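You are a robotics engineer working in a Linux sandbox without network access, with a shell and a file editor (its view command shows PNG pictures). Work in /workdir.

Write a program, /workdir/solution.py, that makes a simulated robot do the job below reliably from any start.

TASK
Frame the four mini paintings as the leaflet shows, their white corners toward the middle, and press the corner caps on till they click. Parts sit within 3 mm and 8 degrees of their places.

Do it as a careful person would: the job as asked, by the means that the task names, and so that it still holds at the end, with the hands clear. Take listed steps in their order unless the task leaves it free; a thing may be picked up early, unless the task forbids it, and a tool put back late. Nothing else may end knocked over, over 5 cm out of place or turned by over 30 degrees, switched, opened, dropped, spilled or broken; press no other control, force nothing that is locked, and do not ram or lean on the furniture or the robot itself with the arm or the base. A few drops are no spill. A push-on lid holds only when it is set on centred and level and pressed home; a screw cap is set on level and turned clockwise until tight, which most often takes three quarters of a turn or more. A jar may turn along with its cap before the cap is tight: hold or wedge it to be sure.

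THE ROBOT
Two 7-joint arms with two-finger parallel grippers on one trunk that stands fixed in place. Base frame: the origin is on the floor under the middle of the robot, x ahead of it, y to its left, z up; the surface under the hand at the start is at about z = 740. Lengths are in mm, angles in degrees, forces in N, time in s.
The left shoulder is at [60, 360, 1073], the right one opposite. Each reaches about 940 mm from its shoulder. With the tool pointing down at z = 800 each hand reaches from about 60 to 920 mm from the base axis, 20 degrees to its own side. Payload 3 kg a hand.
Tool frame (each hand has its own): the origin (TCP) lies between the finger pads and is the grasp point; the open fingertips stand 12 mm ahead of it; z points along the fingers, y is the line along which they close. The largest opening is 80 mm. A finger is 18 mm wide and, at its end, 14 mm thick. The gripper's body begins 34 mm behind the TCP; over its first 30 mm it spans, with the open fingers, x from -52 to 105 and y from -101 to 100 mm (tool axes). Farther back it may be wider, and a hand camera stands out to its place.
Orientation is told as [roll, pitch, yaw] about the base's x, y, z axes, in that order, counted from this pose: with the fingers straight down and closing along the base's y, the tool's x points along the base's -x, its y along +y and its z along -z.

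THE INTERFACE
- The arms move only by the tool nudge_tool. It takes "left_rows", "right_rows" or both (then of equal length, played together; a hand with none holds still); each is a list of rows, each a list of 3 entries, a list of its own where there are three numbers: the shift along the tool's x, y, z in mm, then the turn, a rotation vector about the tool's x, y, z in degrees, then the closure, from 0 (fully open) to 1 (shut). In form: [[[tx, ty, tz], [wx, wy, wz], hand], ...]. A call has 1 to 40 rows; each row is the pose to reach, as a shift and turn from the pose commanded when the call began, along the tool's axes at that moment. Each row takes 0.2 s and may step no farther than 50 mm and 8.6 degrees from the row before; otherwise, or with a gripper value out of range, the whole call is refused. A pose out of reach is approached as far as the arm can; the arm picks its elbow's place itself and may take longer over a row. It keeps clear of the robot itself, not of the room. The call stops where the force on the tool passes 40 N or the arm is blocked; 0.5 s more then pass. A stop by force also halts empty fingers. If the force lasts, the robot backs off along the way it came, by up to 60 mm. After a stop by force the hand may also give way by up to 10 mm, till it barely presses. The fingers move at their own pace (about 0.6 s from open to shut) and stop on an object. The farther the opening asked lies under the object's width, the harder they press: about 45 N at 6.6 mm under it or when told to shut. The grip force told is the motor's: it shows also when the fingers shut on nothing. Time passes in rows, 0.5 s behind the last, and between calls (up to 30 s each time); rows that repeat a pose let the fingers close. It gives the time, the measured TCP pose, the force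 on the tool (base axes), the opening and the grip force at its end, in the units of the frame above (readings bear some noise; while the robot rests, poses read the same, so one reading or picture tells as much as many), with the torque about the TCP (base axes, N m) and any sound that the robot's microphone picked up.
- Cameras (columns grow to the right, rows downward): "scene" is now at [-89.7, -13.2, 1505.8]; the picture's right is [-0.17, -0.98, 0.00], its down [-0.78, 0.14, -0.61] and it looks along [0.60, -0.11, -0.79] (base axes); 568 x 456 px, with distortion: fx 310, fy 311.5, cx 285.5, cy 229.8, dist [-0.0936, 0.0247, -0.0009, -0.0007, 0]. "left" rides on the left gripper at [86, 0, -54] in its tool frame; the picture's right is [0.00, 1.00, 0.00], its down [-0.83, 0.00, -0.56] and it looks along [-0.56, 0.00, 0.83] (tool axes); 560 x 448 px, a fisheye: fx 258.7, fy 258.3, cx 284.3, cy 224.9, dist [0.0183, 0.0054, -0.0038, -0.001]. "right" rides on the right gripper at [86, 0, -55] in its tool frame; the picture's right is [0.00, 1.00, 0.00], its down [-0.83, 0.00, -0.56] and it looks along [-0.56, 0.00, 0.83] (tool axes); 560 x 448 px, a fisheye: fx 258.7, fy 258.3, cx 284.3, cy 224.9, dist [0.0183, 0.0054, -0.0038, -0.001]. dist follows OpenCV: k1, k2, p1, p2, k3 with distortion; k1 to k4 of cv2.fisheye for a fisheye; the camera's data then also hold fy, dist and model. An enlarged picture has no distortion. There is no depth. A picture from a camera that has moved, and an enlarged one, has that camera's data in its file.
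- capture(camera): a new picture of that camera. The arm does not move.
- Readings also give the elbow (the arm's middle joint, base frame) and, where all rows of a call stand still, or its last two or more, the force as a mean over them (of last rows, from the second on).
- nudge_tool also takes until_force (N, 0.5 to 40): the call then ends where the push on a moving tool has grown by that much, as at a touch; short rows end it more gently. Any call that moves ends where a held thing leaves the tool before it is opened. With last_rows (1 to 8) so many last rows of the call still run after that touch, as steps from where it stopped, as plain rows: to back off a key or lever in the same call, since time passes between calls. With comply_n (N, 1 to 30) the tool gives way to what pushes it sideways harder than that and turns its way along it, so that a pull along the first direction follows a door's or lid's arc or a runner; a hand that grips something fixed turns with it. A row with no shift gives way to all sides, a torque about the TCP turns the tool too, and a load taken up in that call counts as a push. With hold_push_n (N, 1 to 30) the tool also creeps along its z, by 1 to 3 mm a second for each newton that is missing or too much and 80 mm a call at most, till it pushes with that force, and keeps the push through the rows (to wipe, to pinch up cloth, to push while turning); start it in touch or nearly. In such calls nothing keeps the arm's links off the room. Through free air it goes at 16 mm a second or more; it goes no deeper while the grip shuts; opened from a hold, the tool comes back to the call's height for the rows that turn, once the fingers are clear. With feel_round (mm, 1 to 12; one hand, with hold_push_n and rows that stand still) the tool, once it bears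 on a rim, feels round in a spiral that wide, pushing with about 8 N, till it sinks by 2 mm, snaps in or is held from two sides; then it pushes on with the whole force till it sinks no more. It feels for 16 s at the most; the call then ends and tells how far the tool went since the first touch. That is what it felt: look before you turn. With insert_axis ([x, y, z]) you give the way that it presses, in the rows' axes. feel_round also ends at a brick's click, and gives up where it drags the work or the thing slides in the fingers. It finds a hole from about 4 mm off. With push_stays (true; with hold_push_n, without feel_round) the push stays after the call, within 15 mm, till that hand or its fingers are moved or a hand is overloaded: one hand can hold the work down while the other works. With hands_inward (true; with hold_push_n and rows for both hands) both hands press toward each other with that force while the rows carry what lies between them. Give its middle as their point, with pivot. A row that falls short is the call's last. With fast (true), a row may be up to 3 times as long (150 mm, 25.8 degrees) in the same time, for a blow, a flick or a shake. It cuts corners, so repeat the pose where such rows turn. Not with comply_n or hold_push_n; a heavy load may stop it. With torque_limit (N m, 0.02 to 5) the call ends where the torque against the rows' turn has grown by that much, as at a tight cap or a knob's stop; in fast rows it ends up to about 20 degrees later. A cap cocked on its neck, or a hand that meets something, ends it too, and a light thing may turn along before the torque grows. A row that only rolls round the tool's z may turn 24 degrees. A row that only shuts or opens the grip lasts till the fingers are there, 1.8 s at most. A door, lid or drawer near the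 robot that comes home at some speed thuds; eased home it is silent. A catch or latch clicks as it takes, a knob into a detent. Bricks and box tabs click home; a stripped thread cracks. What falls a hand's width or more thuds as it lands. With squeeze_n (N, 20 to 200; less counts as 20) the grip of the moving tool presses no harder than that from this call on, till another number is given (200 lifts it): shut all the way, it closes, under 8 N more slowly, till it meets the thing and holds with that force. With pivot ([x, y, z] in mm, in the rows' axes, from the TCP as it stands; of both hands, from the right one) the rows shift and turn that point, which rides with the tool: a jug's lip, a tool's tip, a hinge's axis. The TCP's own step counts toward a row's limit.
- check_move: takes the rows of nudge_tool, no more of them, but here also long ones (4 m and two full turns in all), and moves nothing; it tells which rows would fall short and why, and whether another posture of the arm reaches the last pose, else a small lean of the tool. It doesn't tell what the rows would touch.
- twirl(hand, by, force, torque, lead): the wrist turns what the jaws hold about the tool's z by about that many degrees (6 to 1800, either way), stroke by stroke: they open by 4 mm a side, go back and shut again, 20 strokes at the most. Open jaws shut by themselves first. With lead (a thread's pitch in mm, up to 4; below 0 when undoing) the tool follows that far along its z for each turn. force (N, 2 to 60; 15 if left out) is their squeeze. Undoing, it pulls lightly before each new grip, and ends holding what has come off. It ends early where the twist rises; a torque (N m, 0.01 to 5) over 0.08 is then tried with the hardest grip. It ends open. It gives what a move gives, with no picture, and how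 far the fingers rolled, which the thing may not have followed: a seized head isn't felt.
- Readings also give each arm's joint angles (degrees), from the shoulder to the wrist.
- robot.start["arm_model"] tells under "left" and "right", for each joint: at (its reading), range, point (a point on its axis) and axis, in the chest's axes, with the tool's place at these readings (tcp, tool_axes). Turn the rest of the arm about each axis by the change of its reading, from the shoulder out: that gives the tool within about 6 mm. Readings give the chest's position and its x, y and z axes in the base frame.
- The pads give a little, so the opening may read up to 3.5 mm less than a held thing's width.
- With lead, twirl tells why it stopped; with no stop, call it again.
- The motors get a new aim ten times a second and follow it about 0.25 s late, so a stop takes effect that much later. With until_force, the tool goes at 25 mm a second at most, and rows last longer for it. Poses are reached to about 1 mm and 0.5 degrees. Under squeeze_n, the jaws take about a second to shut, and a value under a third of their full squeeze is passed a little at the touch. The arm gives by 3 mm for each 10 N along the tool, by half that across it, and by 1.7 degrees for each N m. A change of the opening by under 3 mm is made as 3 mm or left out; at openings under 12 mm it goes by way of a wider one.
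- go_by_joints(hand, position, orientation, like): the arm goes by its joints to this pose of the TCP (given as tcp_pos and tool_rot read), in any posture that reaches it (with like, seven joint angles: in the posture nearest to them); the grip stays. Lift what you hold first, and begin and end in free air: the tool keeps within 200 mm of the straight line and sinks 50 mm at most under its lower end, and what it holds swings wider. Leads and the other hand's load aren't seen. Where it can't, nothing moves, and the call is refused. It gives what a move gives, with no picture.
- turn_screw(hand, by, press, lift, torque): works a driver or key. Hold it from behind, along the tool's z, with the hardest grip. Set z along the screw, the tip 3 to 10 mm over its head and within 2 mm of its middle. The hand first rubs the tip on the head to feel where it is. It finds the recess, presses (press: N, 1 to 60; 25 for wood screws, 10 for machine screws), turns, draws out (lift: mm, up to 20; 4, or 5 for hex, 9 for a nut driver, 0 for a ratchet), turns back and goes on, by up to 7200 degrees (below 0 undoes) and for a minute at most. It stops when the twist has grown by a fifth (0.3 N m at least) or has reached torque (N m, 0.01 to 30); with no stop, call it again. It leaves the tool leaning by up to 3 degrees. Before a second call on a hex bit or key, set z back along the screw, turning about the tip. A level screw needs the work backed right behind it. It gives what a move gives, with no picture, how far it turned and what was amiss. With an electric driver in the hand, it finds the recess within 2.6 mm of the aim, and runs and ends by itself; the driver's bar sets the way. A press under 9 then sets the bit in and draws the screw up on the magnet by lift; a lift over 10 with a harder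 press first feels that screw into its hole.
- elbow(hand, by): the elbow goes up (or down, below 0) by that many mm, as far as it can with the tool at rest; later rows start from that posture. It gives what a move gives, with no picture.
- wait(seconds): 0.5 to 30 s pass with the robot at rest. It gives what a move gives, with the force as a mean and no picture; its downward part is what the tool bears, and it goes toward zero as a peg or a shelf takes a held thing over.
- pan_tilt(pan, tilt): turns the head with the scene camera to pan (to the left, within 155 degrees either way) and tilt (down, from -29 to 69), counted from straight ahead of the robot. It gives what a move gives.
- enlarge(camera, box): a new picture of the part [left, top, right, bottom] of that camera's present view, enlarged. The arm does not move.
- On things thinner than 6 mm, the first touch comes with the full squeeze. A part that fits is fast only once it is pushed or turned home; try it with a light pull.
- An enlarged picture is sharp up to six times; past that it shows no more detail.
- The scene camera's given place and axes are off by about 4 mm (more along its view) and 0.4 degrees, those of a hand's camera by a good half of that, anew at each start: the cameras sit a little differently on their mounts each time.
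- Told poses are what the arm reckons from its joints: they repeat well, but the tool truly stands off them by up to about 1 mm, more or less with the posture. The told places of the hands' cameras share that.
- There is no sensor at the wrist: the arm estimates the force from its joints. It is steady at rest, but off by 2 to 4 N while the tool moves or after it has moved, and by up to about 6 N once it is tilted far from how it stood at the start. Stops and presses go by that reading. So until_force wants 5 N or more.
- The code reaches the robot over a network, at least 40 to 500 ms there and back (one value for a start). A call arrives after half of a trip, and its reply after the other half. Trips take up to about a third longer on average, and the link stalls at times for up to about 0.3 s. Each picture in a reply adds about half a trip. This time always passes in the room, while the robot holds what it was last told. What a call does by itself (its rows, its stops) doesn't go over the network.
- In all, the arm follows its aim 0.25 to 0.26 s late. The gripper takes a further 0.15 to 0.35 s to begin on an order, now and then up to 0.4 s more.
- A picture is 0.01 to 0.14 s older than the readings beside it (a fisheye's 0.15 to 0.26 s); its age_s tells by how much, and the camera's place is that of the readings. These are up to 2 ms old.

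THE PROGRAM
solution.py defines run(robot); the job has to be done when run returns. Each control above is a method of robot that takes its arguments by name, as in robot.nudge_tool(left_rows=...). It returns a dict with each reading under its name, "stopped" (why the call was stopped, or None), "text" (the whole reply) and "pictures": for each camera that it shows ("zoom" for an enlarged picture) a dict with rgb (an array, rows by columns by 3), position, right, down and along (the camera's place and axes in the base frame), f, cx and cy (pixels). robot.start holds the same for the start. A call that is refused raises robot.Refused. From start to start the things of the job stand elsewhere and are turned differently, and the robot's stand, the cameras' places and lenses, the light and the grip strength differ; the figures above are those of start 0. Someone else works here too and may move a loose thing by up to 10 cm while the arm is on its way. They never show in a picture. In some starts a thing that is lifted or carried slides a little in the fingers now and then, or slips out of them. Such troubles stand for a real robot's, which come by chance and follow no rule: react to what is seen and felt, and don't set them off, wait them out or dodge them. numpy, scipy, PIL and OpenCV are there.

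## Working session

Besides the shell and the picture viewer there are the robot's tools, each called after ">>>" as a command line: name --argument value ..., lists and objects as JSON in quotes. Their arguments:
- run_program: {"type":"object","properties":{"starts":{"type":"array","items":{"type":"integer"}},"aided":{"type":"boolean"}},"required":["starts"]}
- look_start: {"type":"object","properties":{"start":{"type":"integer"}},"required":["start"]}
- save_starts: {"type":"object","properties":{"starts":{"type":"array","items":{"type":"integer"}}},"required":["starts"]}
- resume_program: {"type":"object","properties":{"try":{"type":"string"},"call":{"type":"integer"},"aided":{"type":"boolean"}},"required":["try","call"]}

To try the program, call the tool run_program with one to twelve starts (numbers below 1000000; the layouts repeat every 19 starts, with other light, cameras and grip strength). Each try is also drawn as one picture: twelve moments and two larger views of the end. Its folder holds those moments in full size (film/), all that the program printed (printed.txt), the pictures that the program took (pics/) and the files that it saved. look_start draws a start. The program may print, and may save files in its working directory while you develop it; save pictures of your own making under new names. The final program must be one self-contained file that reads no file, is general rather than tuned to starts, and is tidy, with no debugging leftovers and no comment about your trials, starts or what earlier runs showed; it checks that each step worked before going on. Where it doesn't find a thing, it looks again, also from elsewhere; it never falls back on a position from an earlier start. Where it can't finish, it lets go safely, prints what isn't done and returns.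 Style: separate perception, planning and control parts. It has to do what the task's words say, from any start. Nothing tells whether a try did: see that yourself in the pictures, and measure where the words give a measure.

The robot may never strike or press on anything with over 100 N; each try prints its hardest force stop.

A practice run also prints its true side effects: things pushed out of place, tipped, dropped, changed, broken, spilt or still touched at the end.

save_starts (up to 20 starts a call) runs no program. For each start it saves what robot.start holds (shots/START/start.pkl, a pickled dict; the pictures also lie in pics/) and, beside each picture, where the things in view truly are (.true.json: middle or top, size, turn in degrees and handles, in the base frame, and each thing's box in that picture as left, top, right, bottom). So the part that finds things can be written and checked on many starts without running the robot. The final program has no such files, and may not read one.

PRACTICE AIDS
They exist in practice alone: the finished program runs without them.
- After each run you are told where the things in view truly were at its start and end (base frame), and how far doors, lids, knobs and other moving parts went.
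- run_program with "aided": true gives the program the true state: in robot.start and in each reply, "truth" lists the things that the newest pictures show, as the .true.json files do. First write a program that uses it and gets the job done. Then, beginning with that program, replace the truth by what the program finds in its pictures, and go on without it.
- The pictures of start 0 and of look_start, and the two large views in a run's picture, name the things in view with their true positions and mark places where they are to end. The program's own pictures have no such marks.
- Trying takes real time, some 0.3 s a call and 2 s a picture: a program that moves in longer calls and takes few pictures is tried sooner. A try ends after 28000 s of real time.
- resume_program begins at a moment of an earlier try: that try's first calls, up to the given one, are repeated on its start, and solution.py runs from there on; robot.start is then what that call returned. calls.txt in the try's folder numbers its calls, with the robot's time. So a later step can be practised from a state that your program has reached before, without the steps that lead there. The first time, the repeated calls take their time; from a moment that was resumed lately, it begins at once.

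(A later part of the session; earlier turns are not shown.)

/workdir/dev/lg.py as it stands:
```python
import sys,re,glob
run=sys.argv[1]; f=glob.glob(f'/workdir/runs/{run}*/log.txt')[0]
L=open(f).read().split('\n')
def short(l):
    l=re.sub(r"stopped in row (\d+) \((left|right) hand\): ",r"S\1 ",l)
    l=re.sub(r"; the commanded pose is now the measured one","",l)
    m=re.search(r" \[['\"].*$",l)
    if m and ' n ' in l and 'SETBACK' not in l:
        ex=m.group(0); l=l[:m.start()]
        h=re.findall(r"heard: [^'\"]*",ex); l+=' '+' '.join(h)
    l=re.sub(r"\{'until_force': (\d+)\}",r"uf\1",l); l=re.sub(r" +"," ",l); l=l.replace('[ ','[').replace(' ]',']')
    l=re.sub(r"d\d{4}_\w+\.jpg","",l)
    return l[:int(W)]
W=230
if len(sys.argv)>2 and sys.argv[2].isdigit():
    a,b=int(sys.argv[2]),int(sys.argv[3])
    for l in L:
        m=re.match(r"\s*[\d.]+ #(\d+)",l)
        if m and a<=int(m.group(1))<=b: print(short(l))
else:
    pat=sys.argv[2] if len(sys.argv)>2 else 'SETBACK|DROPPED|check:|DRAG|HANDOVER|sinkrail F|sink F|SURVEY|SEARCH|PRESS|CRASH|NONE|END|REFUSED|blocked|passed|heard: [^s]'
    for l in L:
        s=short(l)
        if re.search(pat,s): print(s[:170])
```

View /workdir/runs/020_start43/film.png

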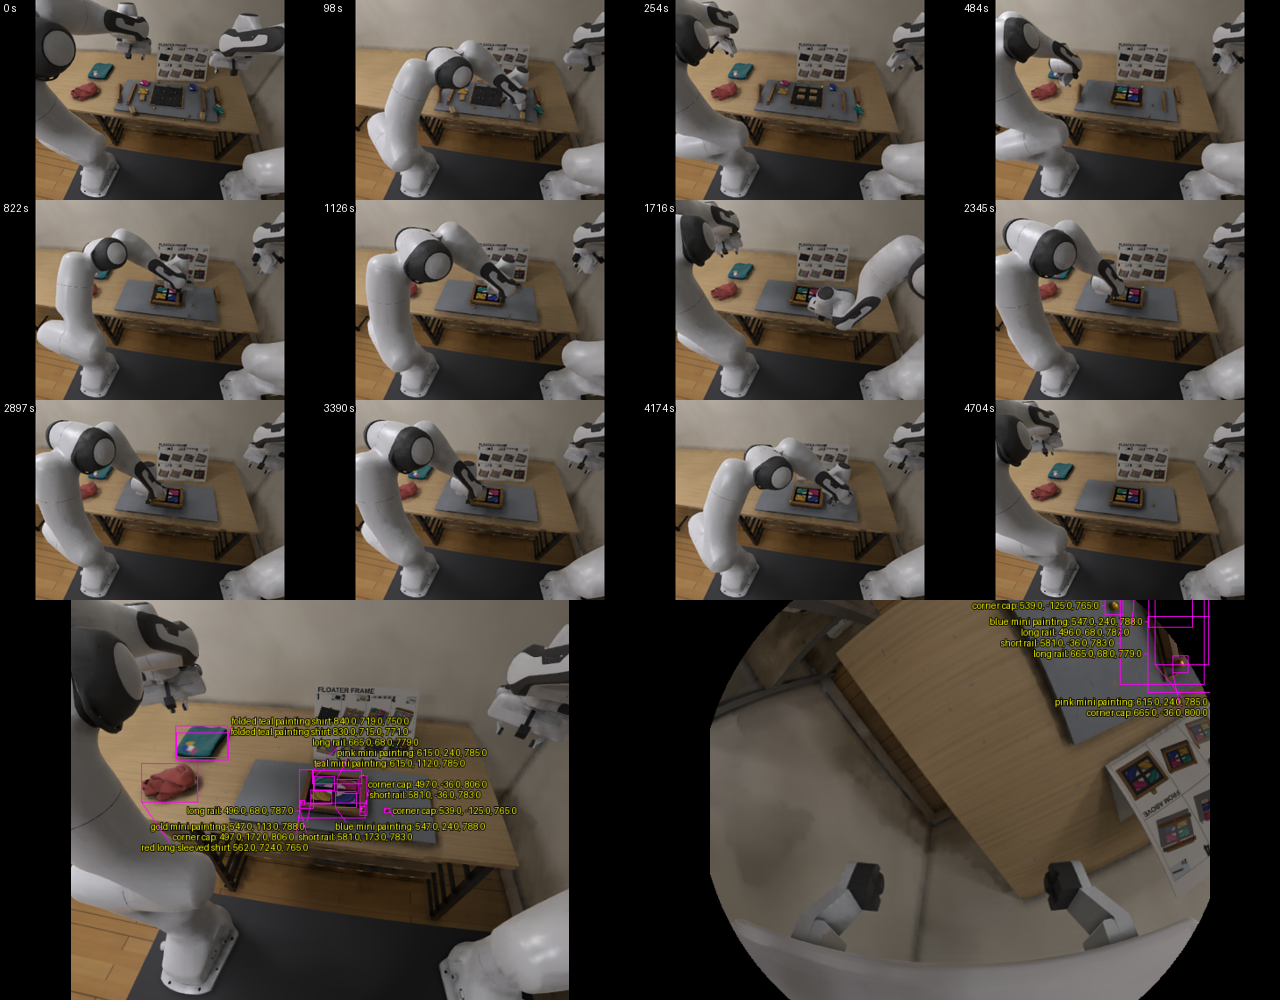

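```bash
cd /workdir; python3 dev/lg.py 020_start43 719 800 | cut -c1-230
```

```text
1126.4 #719 l n 6 to [516.4 -34.7 863.4] err [-1.2 -0.2 -0.2] 0.0 F [-0.2, 0.0, 0.6] gap 26.8 q [35 26 6 116 -6 38 45] 
1126.4 #720 seated 0.75 [-0. -0.1 1.6] [0.2 0.3 -0.]  | true corner cap d[0.1 0.1 -0.2] y62.0 t0
1126.4 #720 PLACED cap [-84. -104. 39.8] y-0 t0
1126.4 #720 FETCH cap [-159.2 -166.7 6.8] y-0 t0
1126.4 #720 first l c1.4 p-0 r0 w15/35 g[-0. 0. 7.7] fit [84. -104. 39.8] y180 t0
1130.7 #722 l n 7 to [438.1 -97.3 841.4] err [0.2 -0.1 -0.] 0.4 F [0.6, -0.5, 1.3] gap 34.8 q [39 28 11 118 -8 36 41] 
1130.7 #723 anchor [2.8 -1.1 0.]
1130.7 #724 examine 0.82 [-158.1 -167. 6.8] y-0 t0 moved [1. -0.2 0.]  | true corner cap d[-0.1 -0.5 -1.3] y52.0 t0
1130.7 #724 first l c0.7 p-0 r0 w15/35 g[-0. 0. 7.7] fit [84. -104. 39.8] y180 t0
1134.6 #726 l n 2 to [441.9 -98.5 799.5] err [-0.6 0.1 0.] 0.4 F [1.1, 0.2, 1.4] gap 34.8 q [40 33 10 116 -10 32 41] 
1134.6 #727 examine 0.80 [-158.8 -166.7 8.] y-0 t0 moved [-0.6 0.3 1.2]  | true corner cap d[-0.7 -0.3 -0.] y52.0 t0
1134.6 #727 first l c0.7 p-0 r0 w15/35 g[-0. 0. 7.7] fit [84. -104. 39.8] y180 t0
1137.8 #728 l n 2 to [441.3 -98.3 796.7] err [0. -0. 0.5] 0.4 F [-0.3, 0.9, 0.0] gap 34.8 q [40 34 10 116 -10 31 41] 
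1139.0 #729 l n 2 to [441.3 -98.3 796.7] err [-0.1 0.1 0.4] 0.3 F [0.3, 0.4, 1.6] gap 34.8 q [40 34 9 116 -10 31 42] 
1141.9 #730 l n 10 to [441.3 -98.3 772.7] err [0.1 -0.2 -0.7] 0.3 F [1.2, 1.1, 2.2] gap 34.8 q [41 37 9 115 -11 29 43] uf8 
1144.0 #731 l n 1 to [441.3 -98.3 772.7] err [0.1 -0.2 -0.6] 0.3 F [1.7, 0.7, 1.6] gap 13.8 q [41 37 9 115 -11 29 43] {'squeeze_n': 30} 
1145.9 #732 l n 5 to [441.3 -98.3 802.7] err [-0.1 -0. -0.1] 0.4 F [1.2, -1.1, -0.1] gap 13.6 q [40 33 10 116 -10 32 42] 
1145.9 #732 next l c0.3 p-0 r0 w15/15 g[-0.2 0. 7.] fit [84. -104. 39.8] y180 t0
1149.0 #734 l n 9 to [684.4 -36.2 825.7] err [0.6 0.8 -0.] 0.3 F [1.3, 0.5, 0.3] gap 13.6 q [29 52 5 77 -4 52 35] 
1149.0 #736 grip 0.61 slid [0.4 0. 0.7] [0. -0.2 0.] | true corner cap d[-0.6 0.6 1.] y67.0 t0
1149.0 #736 post 0.77 [0.3 -0.1 0.] 
1149.0 #736 sight board [1.1 1. 0.4] target [1.7 1. 0.3] sup 0.59 
1151.7 #737 l n 2 to [686.6 -35.2 815.7] err [0. 0.1 -0.8] 0.3 F [0.4, -1.4, 0.5] gap 13.6 q [29 53 5 76 -4 52 34] 
1153.0 #738 l n 2 to [686.6 -35.2 815.7] err [0.1 0. -0.5] 0.3 F [0.5, -1.6, 0.5] gap 13.6 q [29 53 5 76 -4 52 34] 
1154.3 #739 l n 2 to [686.6 -35.2 815.7] err [0.2 0. -0.7] 0.4 F [0.7, -0.5, 1.8] gap 13.6 q [29 53 5 75 -4 52 34] 
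1155.7 #740 l n 6 to [686.6 -35.2 800.7] err [-0.1 0.1 13.3] 0.4 F [1.1, -0.3, 2.4] gap 13.6 q [29 53 5 75 -4 52 34] uf7 S3 TOUCH 
1164.4 #741 l n 3 to [686.5 -35.1 814.] err [0.9 -0.3 -6.7] 0.2 F [0.5, 0.0, 1.1] gap 13.8 q [29 54 5 74 -4 52 34] {'hold_push_n': 10, 'feel_round': 3} S3 it sank and bears again, or is held from two sides 
1164.4 #741 sink True [0.8 -0.2 2.6]
1166.5 #742 l n 6 to [687.4 -35.4 793.3] err [0.3 -0.1 13.6] 0.1 F [0.9, -0.7, 1.2] gap 13.8 q [29 54 5 74 -4 52 34] uf20 S6 TOUCH 
1168.7 #743 l n 6 to [687.7 -35.5 792.9] err [0.6 -0.6 11.6] 0.4 F [-5.3, 5.3, 19.3] gap 14.0 q [29 55 5 74 -4 52 34] uf28 
1170.8 #744 l n 1 to [688.3 -36.1 804.5] err [-0.2 0.1 0.2] 0.1 F [1.1, 0.0, 0.1] gap 26.8 q [29 55 5 75 -4 51 34] 
1172.9 #745 l n 6 to [688.3 -36.1 864.5] err [-0.5 0.3 -11.9] 0.4 F [0.2, 0.6, 1.6] gap 26.8 q [29 50 5 75 -4 56 34] 
1174.2 #746 l n 2 to [688.3 -36.1 864.5] err [-0.6 0.2 -0.1] 0.2 F [0.7, 1.3, -0.4] gap 26.8 q [29 49 5 76 -4 56 34] 
1174.2 #747 seated 0.86 [-0.2 -0.6 1.2] [-0. -0.1 -0.]  | true corner cap d[0.7 -0.8 -0.8] y48.0 t0
1174.2 #747 PRESS HOME
1176.7 #748 l n 2 to [685.7 -35.8 857.] err [0.2 -0.2 -0.6] 0.1 F [1.0, -0.7, -1.0] gap 0.0 q [29 49 5 76 -4 55 34] 
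1178.4 #749 l n 4 to [685.7 -35.8 825.] err [-0.3 -0.4 0.] 0.1 F [0.7, 0.2, 1.8] gap 0.0 q [29 52 4 76 -4 52 35] 
1179.7 #750 l n 2 to [685.7 -35.8 825.] err [-0.6 0.4 0.4] 0.1 F [1.7, -0.3, 2.0] gap 0.0 q [29 52 4 76 -4 52 35] 
1181.0 #751 l n 2 to [685.7 -35.8 825.] err [0.6 0.7 0.] 0.1 F [0.3, 0.0, 1.5] gap 0.0 q [29 52 4 76 -4 52 34] 
1184.2 #752 l n 11 to [685.7 -35.8 799.] err [0.7 0.4 19.2] 0.2 F [1.6, 1.3, 3.8] gap 0.0 q [29 52 4 76 -5 51 35] uf30 S11 TOUCH heard: snap
1185.6 #753 l n 3 to [688.1 -36. 864.5] err [-1. -0.5 -1.] 0.2 F [1.1, -0.4, 0.5] gap 0.0 q [29 49 5 76 -4 56 34] 
1185.6 #754 seated 0.87 [-0.1 -0.5 1.5] [-0. -0. -0.]  | true corner cap d[0.8 0.3 -0.5] y48.0 t0
1185.6 #754 PLACED cap [84. -104. 39.8] y-0 t0
1185.6 #754 FETCH cap [-125.1 75.2 6.7] y-0 t0
1185.6 #754 first l c1.2 p0 r0 w15/35 g[-0. 0. 7.7] fit [-84. 104. 39.8] y-0 t0
1191.0 #756 l n 12 to [476.6 144.4 841.9] err [0.2 0.4 0.9] 0.3 F [0.9, -0.1, 0.0] gap 35.0 q [22 12 5 143 -2 25 29] 
1191.0 #757 anchor [-1. -1. -0.1]
1191.0 #758 examine 0.83 [-125.1 75.6 7.4] y-0 t0 moved [0. 0.4 0.6]  | true corner cap d[-0.3 -0.1 -0.3] y100.0 t0
1191.0 #758 first l c0.5 p0 r0 w15/35 g[-0. 0. 7.7] fit [-84. 104. 39.8] y-0 t0
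1194.4 #760 l n 2 to [475.7 143.9 800.5] err [0.6 0.1 -0.1] 0.1 F [0.3, -0.3, 0.8] gap 35.0 q [22 19 4 142 -4 19 30] 
1194.4 #761 examine 0.82 [-125.3 75.5 8.] y-0 t0 moved [-0.3 -0.1 0.6]  | true corner cap d[-0.6 -0.2 0.3] y100.0 t0
1194.4 #761 first l c0.5 p0 r0 w15/35 g[-0. 0. 7.7] fit [-84. 104. 39.8] y-0 t0
1197.5 #762 l n 2 to [475.4 143.8 797.] err [0.7 0.1 0.2] 0.1 F [-0.1, -1.4, 0.6] gap 35.0 q [22 20 4 142 -4 18 30] 
1198.8 #763 l n 2 to [475.4 143.8 797.] err [-0.2 0.1 0.3] 0.1 F [0.5, -0.7, 0.1] gap 35.0 q [23 19 4 142 -4 18 30] 
1201.7 #764 l n 10 to [475.4 143.8 773.] err [0.4 0.1 0.3] 0.1 F [1.2, 0.7, 1.1] gap 35.0 q [23 24 3 142 -5 15 31] uf8 
1203.5 #765 l n 1 to [475.4 143.8 773.] err [0.3 0.1 0.4] 0.1 F [1.3, 0.5, 1.2] gap 14.0 q [23 24 3 142 -5 15 31] {'squeeze_n': 30} 
1205.5 #766 l n 5 to [475.4 143.8 803.] err [-0.2 0.2 0.4] 0.1 F [1.0, 0.4, -0.5] gap 14.0 q [22 18 4 143 -4 19 30] 
1205.5 #766 next l c0.1 p0 r0 w15/15 g[0.4 0. 8.] fit [-84. 104. 39.8] y-0 t0
1207.4 #768 l n 3 to [517.2 172.2 827.1] err [0. -0.2 -0.1] 0.0 F [-0.3, -1.3, 0.5] gap 14.0 q [18 17 4 138 -3 24 24] 
1207.4 #770 grip 0.47 slid [-0.1 0. 0.1] [0. -0. 0.] | true corner cap d[-0.2 0. 0.8] y100.0 t0
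1207.4 #770 post 0.45 [2.2 -0.4 -0.] 
1207.4 #770 sight board [-2.9 0.6 -0.8] target [-2.8 0.6 -1.2] sup 0.57 
1210.3 #771 l n 2 to [514.3 172.8 815.] err [-0.1 0.3 0.5] 0.2 F [0.3, -1.2, 1.8] gap 14.0 q [19 19 3 139 -4 22 25] 
1211.7 #772 l n 2 to [514.3 172.8 815.] err [-0.1 0.1 -0.5] 0.2 F [0.6, -1.0, 0.3] gap 14.0 q [19 19 3 139 -4 22 25] 
1213.0 #773 l n 2 to [514.3 172.8 815.] err [-0.1 0.1 -0.5] 0.2 F [0.6, -1.0, 0.2] gap 14.0 q [19 19 3 139 -4 22 25] 
1214.3 #774 l n 6 to [514.3 172.8 800.] err [-0.1 -0. 14.2] 0.2 F [0.8, 0.1, -0.1] gap 14.0 q [19 19 3 139 -4 22 25] uf7 S2 TOUCH 
1220.2 #775 l n 3 to [514.2 172.8 814.2] err [2.9 -0.6 -7.8] 0.4 F [0.8, -0.3, 0.8] gap 14.0 q [18 20 3 138 -4 21 24] {'hold_push_n': 10, 'feel_round': 3} S3 it sank and bears again, or is held from two sides heard: snap
1220.2 #775 sink True [2.8 -0.6 2.4]
1221.7 #776 l n 1 to [517.1 172.2 806.4] err [0. -0.1 0.] 0.0 F [0.9, -0.5, -0.1] gap 27.0 q [18 20 3 138 -4 21 24] 
1223.8 #777 l n 6 to [517.1 172.2 866.4] err [0.4 0.5 0.4] 0.0 F [0.8, 0.0, 0.5] gap 27.0 q [18 12 4 139 -2 29 23] 
1223.8 #778 seated 0.63 [0.3 -0.6 6.6] [-0.3 1.6 -0.]  | true corner cap d[-2.8 0.3 4.5] y100.0 t0
1223.8 #778 PRESS HOME
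1226.2 #779 l n 2 to [514.4 172.3 861.2] err [-0.2 -0.3 0.2] 0.3 F [1.2, -1.0, 0.2] gap 0.0 q [18 12 4 139 -2 28 24] 
1227.9 #780 l n 4 to [514.4 172.3 829.2] err [-0.8 0. -0.2] 0.3 F [0.7, 0.5, 1.0] gap 0.0 q [18 17 4 139 -3 24 24] 
1229.2 #781 l n 2 to [514.4 172.3 829.2] err [0.4 0.3 -0.2] 0.2 F [1.4, 0.0, 0.4] gap 0.0 q [18 17 4 139 -3 25 24] 
1230.5 #782 l n 2 to [514.4 172.3 829.2] err [0.4 0.2 -0.2] 0.2 F [1.5, 0.0, 0.4] gap 0.0 q [18 17 4 139 -3 25 24] 
1233.7 #783 l n 11 to [514.4 172.3 803.2] err [0.4 -0.2 13.9] 0.2 F [0.8, -0.7, 1.4] gap 0.0 q [18 19 4 139 -3 22 24] uf30 S11 TOUCH 
1235.2 #784 l n 3 to [517.3 172.4 866.6] err [-0.4 0.1 -0.4] 0.1 F [-0.4, 0.3, 0.9] gap 0.0 q [18 12 4 139 -2 29 23] 
1235.2 #785 seated 0.65 [0.3 -0.8 6.5] [-0.3 1. -0.]  | true corner cap d[-2.8 0.1 4.3] y100.0 t0
1235.2 #785 SETBACK the part does not sit on its place ['advance', 'deliver', 'fit_in', 'confirm']
1237.7 #786 l n 5 to [517.1 172.4 866.4] err [-0.2 0.1 -0.2] 0.1 F [-0.3, 0.4, 0.7] gap 0.0 q [18 12 4 139 -2 29 23] 
1237.7 #786 FETCH cap [-83.7 103.2 45.8] y-0 t1
1237.7 #786 first l c0.6 p1 r0 w15/35 g[-0. 0. 9.2] fit [-84. 104. 39.8] y-0 t0
1240.6 #788 l n 2 to [514.3 172.1 881.6] err [-0.1 -0.2 0.1] 0.2 F [2.0, 0.7, -0.7] gap 35.0 q [17 9 5 139 0 33 22] 
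1240.6 #789 anchor [2.5 -0.9 0.3]
1240.6 #790 examine 0.76 [-84.6 104.1 43.3] y-0 t1 moved [-1. 0.9 -2.5]  | true corner cap d[-1.1 0.2 2.1] y100.0 t0
1240.6 #790 first l c0.5 p1 r0 w15/27 g[-0. 0. 7.7] fit [-84. 104. 39.8] y-0 t0
1244.7 #792 l n 3 to [516. 172.2 835.9] err [-0.4 -0.1 -0.4] 0.2 F [0.5, 2.3, 1.9] gap 27.0 q [17 16 5 138 -2 26 23] 
1244.7 #793 examine 0.74 [-83.4 104. 41.1] y-0 t1 moved [1.3 -0.1 -2.2]  | true corner cap d[0.2 0.1 -0.1] y100.0 t0
1244.7 #793 first l c0.5 p1 r0 w15/27 g[-0. 0. 7.7] fit [-84. 104. 39.8] y-0 t0
1248.0 #794 l n 2 to [517.3 172.1 829.7] err [-0.3 0.5 0.1] 0.3 F [0.5, 0.5, 1.8] gap 27.0 q [17 17 4 138 -2 26 23] 
1249.3 #795 l n 2 to [517.3 172.1 829.7] err [-0.3 0.5 0.1] 0.3 F [0.7, 0.5, 1.7] gap 27.0 q [17 17 4 138 -2 26 23] 
1250.6 #796 l n 2 to [517.3 172.1 829.7] err [-0.3 -0.3 -0.8] 0.3 F [1.6, -0.4, 1.0] gap 27.0 q [18 17 4 138 -2 25 23] 
1253.4 #797 l n 10 to [517.3 172.1 805.7] err [0.6 -0.2 -0.3] 0.4 F [0.1, 0.7, 1.2] gap 27.0 q [18 21 4 138 -3 22 24] uf8 
1255.5 #798 l n 1 to [517.3 172.1 805.7] err [0.2 0.2 -0.4] 0.3 F [-0.2, -0.4, 0.4] gap 14.2 q [18 21 4 138 -3 22 24] {'squeeze_n': 30} 
1257.3 #799 l n 5 to [517.3 172.1 835.7] err [0.3 0.3 -0.1] 0.1 F [1.0, -0.2, 0.6] gap 6.6 q [17 16 4 138 -2 26 23] S5 the held thing left the tool 
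1257.3 #799 SETBACK the part has slipped ['fetch', 'take', 'rise', 'go', 'check_load']
1259.2 #800 l n 5 to [517.6 172.4 835.6] err [-0.2 -0.1 -0.2] 0.1 F [0.8, -0.9, 0.4] gap 0.0 q [17 16 4 138 -2 26 23] 
1259.2 #800 SEARCH NEAR
```

```bash
cd /workdir && python3 dev/lg.py 020_start43 312 390 | cut -c1-200; ls -la --time-style=full-iso runs/020_*/log.txt
```

```text
 520.9 #312 l n 5 to [552.7 436.2 812.3] err [-0.3 -0.2 0.1] 0.5 F [0.6, -1.2, -1.0] gap 17.0 q [-16 25 3 126 23 47 -13] 
 520.9 #312 next l c1.3 p17 r17 w18/18 g[-32.7 0. 12.9] fit [84. 0. 21.] y-90 t0
 526.2 #314 l n 20 to [656.6 101.6 836.6] err [-0.5 -0.6 -0.6] 0.3 F [1.6, 0.8, 1.8] gap 17.0 q [13 38 14 100 -24 50 -49] 
 526.2 #316 grip 0.70 slid [-0.5 0.1 0.9] [0.1 -2.7 0.2] | true long rail d[-0.9 -1. 9.] y-90.0 t2
 526.2 #317 post 0.80 [0.2 -0.2 -0.] 
 526.2 #317 sight board [0.5 -0.1 0.6] target [0.6 -0.3 0.5] sup 0.67 
 529.6 #318 l n 3 to [682.9 100.7 839.7] err [0.3 -0.1 -0.5] 0.2 F [-0.4, -0.6, 1.9] gap 17.0 q [14 42 13 91 -25 55 -50] 
 530.9 #319 l n 2 to [682.9 100.7 828.7] err [-0. -0.1 0.1] 0.2 F [0.5, 0.9, 1.3] gap 17.0 q [14 44 13 91 -26 54 -50] 
 533.6 #320 l n 9 to [682.9 100.7 808.2] err [0.4 -0.4 0.4] 0.3 F [0.7, 0.5, 3.0] gap 17.0 q [15 46 12 91 -26 53 -49] uf7 
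 533.6 #320 sink True [0.4 -0.4 0.4]
 535.6 #321 l n 5 to [686.9 100.3 808.6] err [-2. -0.1 0.] 0.6 F [-5.0, 0.4, 3.9] gap 17.0 q [15 46 12 89 -26 54 -49] 
 537.6 #322 l n 8 to [686.9 100.3 789.7] err [-1.6 0.4 10.9] 0.3 F [-2.9, 0.7, 3.6] gap 17.0 q [15 47 12 89 -26 53 -49] uf11 S6 TOUCH 
 539.5 #323 l n 5 to [688.9 103.2 803.6] err [-2.9 -2.4 -2.3] 0.7 F [-10.7, -0.5, 1.0] gap 17.0 q [15 47 12 89 -26 54 -50] 
 541.1 #324 l n 6 to [688.9 103.2 789.7] err [-3.1 -2.2 11.1] 0.7 F [0.6, 0.9, 1.5] gap 17.0 q [15 47 12 89 -26 54 -49] uf11 S4 TOUCH 
 543.1 #325 l n 5 to [689.4 98.5 803.8] err [-3. 1.9 -1.7] 0.6 F [-9.4, 5.4, 3.2] gap 17.0 q [15 48 12 88 -26 55 -50] 
 544.6 #326 l n 6 to [689.4 98.5 789.7] err [-2.9 1.9 12.2] 0.9 F [-0.5, 0.3, 0.5] gap 17.0 q [15 48 12 88 -26 56 -50] uf11 S3 TOUCH 
 544.6 #326 sinkrail False [3.6 -0.3 8.2]
 546.5 #327 l n 5 to [686.5 100.4 839.7] err [-0.3 -0.3 -0.] 0.0 F [0.7, 0.2, 0.8] gap 17.0 q [14 44 13 88 -24 58 -51] 
 546.5 #327 next l c1.0 p14 r2 w18/18 g[-32.3 -0.2 15.4] fit [84. 0. 21.] y-90 t0
 548.2 #329 l n 2 to [656.9 101.1 839.7] err [0.2 -0. 0.2] 0.3 F [1.9, 0.3, 2.6] gap 17.0 q [14 39 14 98 -25 52 -48] 
 548.2 #331 grip 0.80 slid [-0.4 0. 0.8] [0.3 -3.3 -0.3] | true long rail d[0.2 -0.5 4.7] y-90.0 t2
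 548.2 #332 post 0.81 [1.2 -0.3 0.] 
 548.2 #332 sight board [0.3 0.1 -0.] target [1.4 -0.1 -0.1] sup 0.49 
 551.8 #333 l n 3 to [684.4 100. 842.5] err [-0.1 -0.1 -0.6] 0.2 F [0.1, 0.9, 0.5] gap 17.0 q [16 43 12 89 -27 58 -49] 
 553.0 #334 l n 2 to [684.4 100. 831.5] err [0.3 -0.1 -0.2] 0.1 F [1.7, 0.1, 1.5] gap 17.0 q [16 44 12 89 -27 57 -48] 
 555.7 #335 l n 9 to [684.4 100. 811.] err [0.6 0.1 0.4] 0.3 F [0.4, -0.3, 0.3] gap 17.0 q [17 46 11 89 -28 56 -48] uf7 
 555.7 #335 sink True [0.6 0.1 0.4]
 557.6 #336 l n 5 to [688.6 100.1 811.4] err [-3. 0. -0.4] 0.5 F [-7.1, 0.2, 4.4] gap 17.0 q [17 47 11 88 -28 57 -48] 
 560.0 #337 l n 8 to [688.6 100.1 792.5] err [-2.7 0.3 8.5] 0.7 F [-4.5, 1.0, 2.4] gap 16.8 q [16 48 11 88 -28 56 -48] uf11 S8 TOUCH 
 562.0 #338 l n 5 to [689.5 102.9 804.] err [-3.3 -2.3 -2.5] 0.5 F [-15.9, -1.6, 1.8] gap 16.8 q [17 48 11 87 -28 56 -48] 
 563.6 #339 l n 5 to [689.5 102.9 792.5] err [-3.4 -2.1 8.6] 0.7 F [-1.4, 0.6, 0.3] gap 16.8 q [17 48 11 87 -28 57 -48] uf11 S4 TOUCH 
 565.5 #340 l n 5 to [689.7 98.3 804.1] err [-2.9 1.7 -1.8] 0.8 F [-12.8, 5.8, 6.0] gap 16.8 q [17 48 11 86 -27 58 -49] 
 567.2 #341 l n 5 to [689.7 98.3 792.5] err [-3. 1.8 8.6] 0.9 F [0.1, 1.1, 1.5] gap 16.8 q [17 49 11 86 -27 58 -49] uf11 S4 TOUCH 
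 567.2 #341 sinkrail False [2.3 0.1 4.6]
 569.3 #342 l n 6 to [686.7 100.1 842.5] err [0.7 -1. 0.2] 0.0 F [-0.7, 0.4, 0.6] gap 16.8 q [16 45 12 86 -26 62 -50] 
 569.3 #342 next l c1.2 p17 r2 w18/18 g[-31.5 -0.1 18.2] fit [84. 0. 21.] y-90 t0
 571.0 #344 l n 2 to [657.3 100.5 842.5] err [-0.2 0.4 -0.2] 0.1 F [0.6, 1.4, 1.9] gap 16.8 q [16 39 12 96 -27 56 -47] 
 571.0 #346 grip 0.83 slid [-0.7 0.1 0.4] [0.4 -1.5 -0.2] | true long rail d[0.2 -0.2 2.5] y-90.0 t3
 571.0 #347 post 0.87 [1.1 -0.2 -0.] 
 571.0 #347 sight board [0.1 -0. -0.1] target [1.2 -0.3 -0.4] sup 0.51 
 574.3 #348 l n 3 to [684.5 100.2 843.6] err [-0.4 0.4 -0.6] 0.3 F [-0.2, 0.1, 1.2] gap 16.8 q [17 43 11 89 -28 59 -48] 
 575.6 #349 l n 2 to [684.5 100.2 832.6] err [-0.3 0.3 0.7] 0.3 F [0.8, 0.8, 2.5] gap 16.8 q [17 44 11 89 -28 58 -48] 
 576.9 #350 l n 2 to [684.5 100.2 832.6] err [-0.2 0.3 0.6] 0.3 F [0.9, 0.7, 2.7] gap 16.8 q [17 44 11 89 -28 58 -48] 
 578.4 #351 l n 2 to [684.5 100.2 832.6] err [0.7 0.3 -0.8] 0.5 F [0.3, 1.9, 1.5] gap 16.8 q [17 44 11 89 -28 58 -47] 
 581.1 #352 l n 9 to [684.5 100.2 812.1] err [0.3 0. 0.2] 0.3 F [0.6, 2.3, 1.2] gap 16.8 q [18 46 10 88 -29 57 -47] uf7 
 581.1 #352 sink True [0.3 0. 0.2]
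 582.9 #353 l n 5 to [688.4 100.2 812.3] err [-2.6 -0.3 -0.9] 0.7 F [-9.4, 2.7, 1.9] gap 16.8 q [18 47 10 87 -28 58 -47] 
 585.4 #354 l n 8 to [688.4 100.2 793.6] err [-2.7 -0.4 7.1] 0.4 F [-2.9, 0.4, 2.2] gap 16.8 q [18 48 10 87 -29 56 -47] uf11 S8 TOUCH 
 585.4 #354 sinkrail True [1.2 -0.4 3.1]
 587.3 #355 l n 5 to [689.3 99.8 801.2] err [-3.1 0. -0.6] 0.8 F [-17.2, 4.3, 5.7] gap 17.0 q [18 48 10 86 -28 57 -48] 
 589.1 #356 l n 1 to [689.3 99.8 801.2] err [-2. 0.2 -0.8] 0.9 F [-0.3, 0.2, 1.9] gap 21.8 q [17 48 10 86 -28 58 -48] 
 590.5 #357 l n 2 to [686.2 99.8 800.6] err [1.8 0.2 -0.2] 0.2 F [-3.1, -0.6, 1.1] gap 22.4 q [18 48 10 87 -29 57 -47] 
 592.5 #358 l n 6 to [686.2 99.8 860.6] err [2.5 0.1 0.4] 0.4 F [0.4, 2.2, 2.0] gap 21.8 q [17 42 11 88 -27 61 -49] 
 592.5 #360 seated 0.83 [-1. 0.4 1.5] [-0.2 -0.3 0.1]  | true long rail d[-0.6 -0. 0.4] y-90.0 t0
 592.5 #360 PLACED long rail [84. 0. 21.] y-90 t0
 592.5 #360 FETCH short rail [-14.6 -270.2 12.7] y-0 t0
 592.5 #360 first l c2.2 p-0 r0 w18/38 g[0. 0. 10.] fit [-0. -104. 21.] y-0 t0
 598.8 #362 l n 15 to [583.6 -201. 849.9] err [-1. 0.2 -1.6] 0.4 F [0.9, 0.4, 2.0] gap 37.8 q [27 61 33 64 -32 64 -120] 
 598.8 #363 anchor [1.4 0.7 -0.5]
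 598.8 #364 examine 0.86 [-15.6 -270.2 12.6] y-0 t0 moved [-1. -0. -0.1]  | true short rail d[-0.6 -0.3 -0.6] y0.0 t0
 598.8 #364 first l c1.3 p-0 r0 w18/38 g[0. 0. 10.] fit [0. -104. 21.] y-0 t0
 601.7 #366 l n 2 to [584.4 -200.3 807.4] err [0.3 0.1 0.2] 0.2 F [1.9, 1.2, -0.3] gap 37.8 q [28 65 32 63 -33 60 -120] 
 601.7 #367 examine 0.81 [-15.7 -270.1 12.9] y-0 t0 moved [-0.1 0.1 0.3]  | true short rail d[-0.6 -0.2 -0.3] y0.0 t0
 601.7 #367 first l c1.3 p-0 r0 w18/38 g[0. 0. 10.] fit [0. -104. 21.] y-0 t0
 603.8 #368 l n 2 to [584.4 -200.2 803.7] err [0.5 -0. 0.6] 0.2 F [1.7, 0.7, 1.0] gap 37.8 q [28 65 32 63 -33 60 -120] 
 605.0 #369 l n 2 to [584.4 -200.2 803.7] err [0.4 -0. 0.5] 0.2 F [1.7, 0.7, 0.9] gap 37.8 q [28 65 32 63 -33 60 -120] 
 606.3 #370 l n 2 to [584.4 -200.2 803.7] err [-0.5 -0.1 -0.1] 0.3 F [1.4, 0.7, 2.1] gap 37.8 q [28 65 31 63 -33 60 -120] 
 609.2 #371 l n 10 to [584.4 -200.2 779.7] err [-0.2 -0.3 -0.2] 0.3 F [0.7, -0.4, 2.4] gap 37.8 q [29 68 31 61 -33 59 -120] uf8 
 610.6 #372 l n 1 to [584.4 -200.2 779.7] err [0.1 -0.2 0.] 0.2 F [1.2, -0.3, 1.9] gap 17.4 q [29 68 31 61 -33 59 -120] {'squeeze_n': 45} 
 612.5 #373 l n 5 to [584.4 -200.2 809.7] err [-0.2 -0.1 -0.2] 0.2 F [0.4, -0.1, 0.3] gap 17.4 q [28 65 32 63 -33 60 -120] 
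 612.5 #373 next l c0.8 p-0 r0 w18/18 g[-0.2 0. 9.8] fit [0. -104. 21.] y-0 t0
 615.5 #375 l n 9 to [600.4 -8.1 821.6] err [-0.5 -0.1 0.] 0.1 F [0.6, -0.3, 1.1] gap 17.4 q [4 44 33 102 -33 44 -126] 
 615.5 #377 grip 0.80 slid [-0.3 -0.1 -0.1] [-0.1 0.2 0.] | true short rail d[-1.2 -0.2 -0.2] y0.0 t0
 615.5 #378 post 0.73 [0.1 -1.4 0.] 
 615.5 #378 sight board [-0.8 0.2 0.6] target [-0.4 -1.2 0.3] sup 0.45 
 619.0 #379 l n 3 to [600.3 -35.4 821.8] err [-0.5 -0.7 0.5] 0.3 F [0.3, 0.7, -1.1] gap 17.4 q [8 46 33 97 -32 47 -125] 
 620.2 #380 l n 2 to [600.3 -35.4 810.8] err [-0.4 0. -0.7] 0.1 F [2.1, 0.5, -0.6] gap 17.4 q [8 47 32 97 -33 46 -125] 
 621.5 #381 l n 2 to [600.3 -35.4 810.8] err [-0.2 0.1 -0.4] 0.1 F [2.3, 1.5, -0.3] gap 17.4 q [8 47 32 97 -33 46 -125] 
 622.7 #382 l n 2 to [600.3 -35.4 810.8] err [-0.3 0.1 0.5] 0.1 F [1.3, 0.8, 0.2] gap 17.4 q [8 47 32 97 -33 46 -125] 
 624.4 #383 l n 4 to [600.3 -35.4 802.3] err [0.3 0.4 0.2] 0.1 F [-0.2, -1.1, 2.5] gap 17.4 q [8 48 32 96 -33 45 -124] uf7 
 624.4 #383 sink True [0.3 0.4 0.2]
 626.4 #384 l n 5 to [600.6 -38.6 802.5] err [0.2 2.8 -0.2] 0.2 F [0.3, 5.9, 1.2] gap 17.4 q [8 48 32 96 -33 46 -125] 
 628.0 #385 l n 8 to [600.6 -38.6 783.8] err [0.4 2.7 16.4] 0.4 F [-2.1, 3.6, 2.4] gap 17.4 q [8 48 32 96 -34 45 -124] uf11 S3 TOUCH 
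 629.9 #386 l n 5 to [603.5 -39.5 803.2] err [-2.4 3.6 -2.] 0.8 F [-7.7, 14.2, 2.7] gap 17.4 q [9 49 32 96 -33 46 -125] 
 631.5 #387 l n 8 to [603.5 -39.5 783.8] err [-2.5 3.8 17.2] 0.8 F [-1.0, 3.1, 0.9] gap 17.4 q [8 49 32 96 -33 46 -125] uf11 S4 TOUCH 
 633.4 #388 l n 5 to [598.5 -39.3 804.] err [2.4 3.3 -1.4] 0.2 F [4.4, 9.1, -0.3] gap 17.4 q [9 48 32 96 -33 47 -125] 
 635.0 #389 l n 9 to [598.5 -39.3 783.8] err [2.6 3.6 17.3] 0.2 F [-0.6, 2.0, 0.7] gap 17.4 q [9 49 32 96 -33 46 -124] uf11 S4 TOUCH 
 635.0 #389 sinkrail False [0.8 -0.3 13.3]
 636.8 #390 l n 5 to [601.1 -35.7 821.8] err [0.5 -0.5 0.] 0.1 F [1.2, -0.4, 0.1] gap 17.4 q [8 47 33 96 -32 48 -125] 
 636.8 #390 next l c0.6 p-1 r1 w18/18 g[0.2 -0.1 9.8] fit [0. -104. 21.] y-0 t0
-rw-r--r-- 1 agent agent 399875 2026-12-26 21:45:37.253486226 +0000 runs/020_start43/log.txt
-rw-r--r-- 1 agent agent  70389 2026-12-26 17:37:32.988942218 +0000 runs/020_start47/log.txt
-rw-r--r-- 1 agent agent  64660 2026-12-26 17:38:48.040944961 +0000 runs/020_start49/log.txt
-rw-r--r-- 1 agent agent  71066 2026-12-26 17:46:13.765464059 +0000 runs/020_start50/log.txt
```

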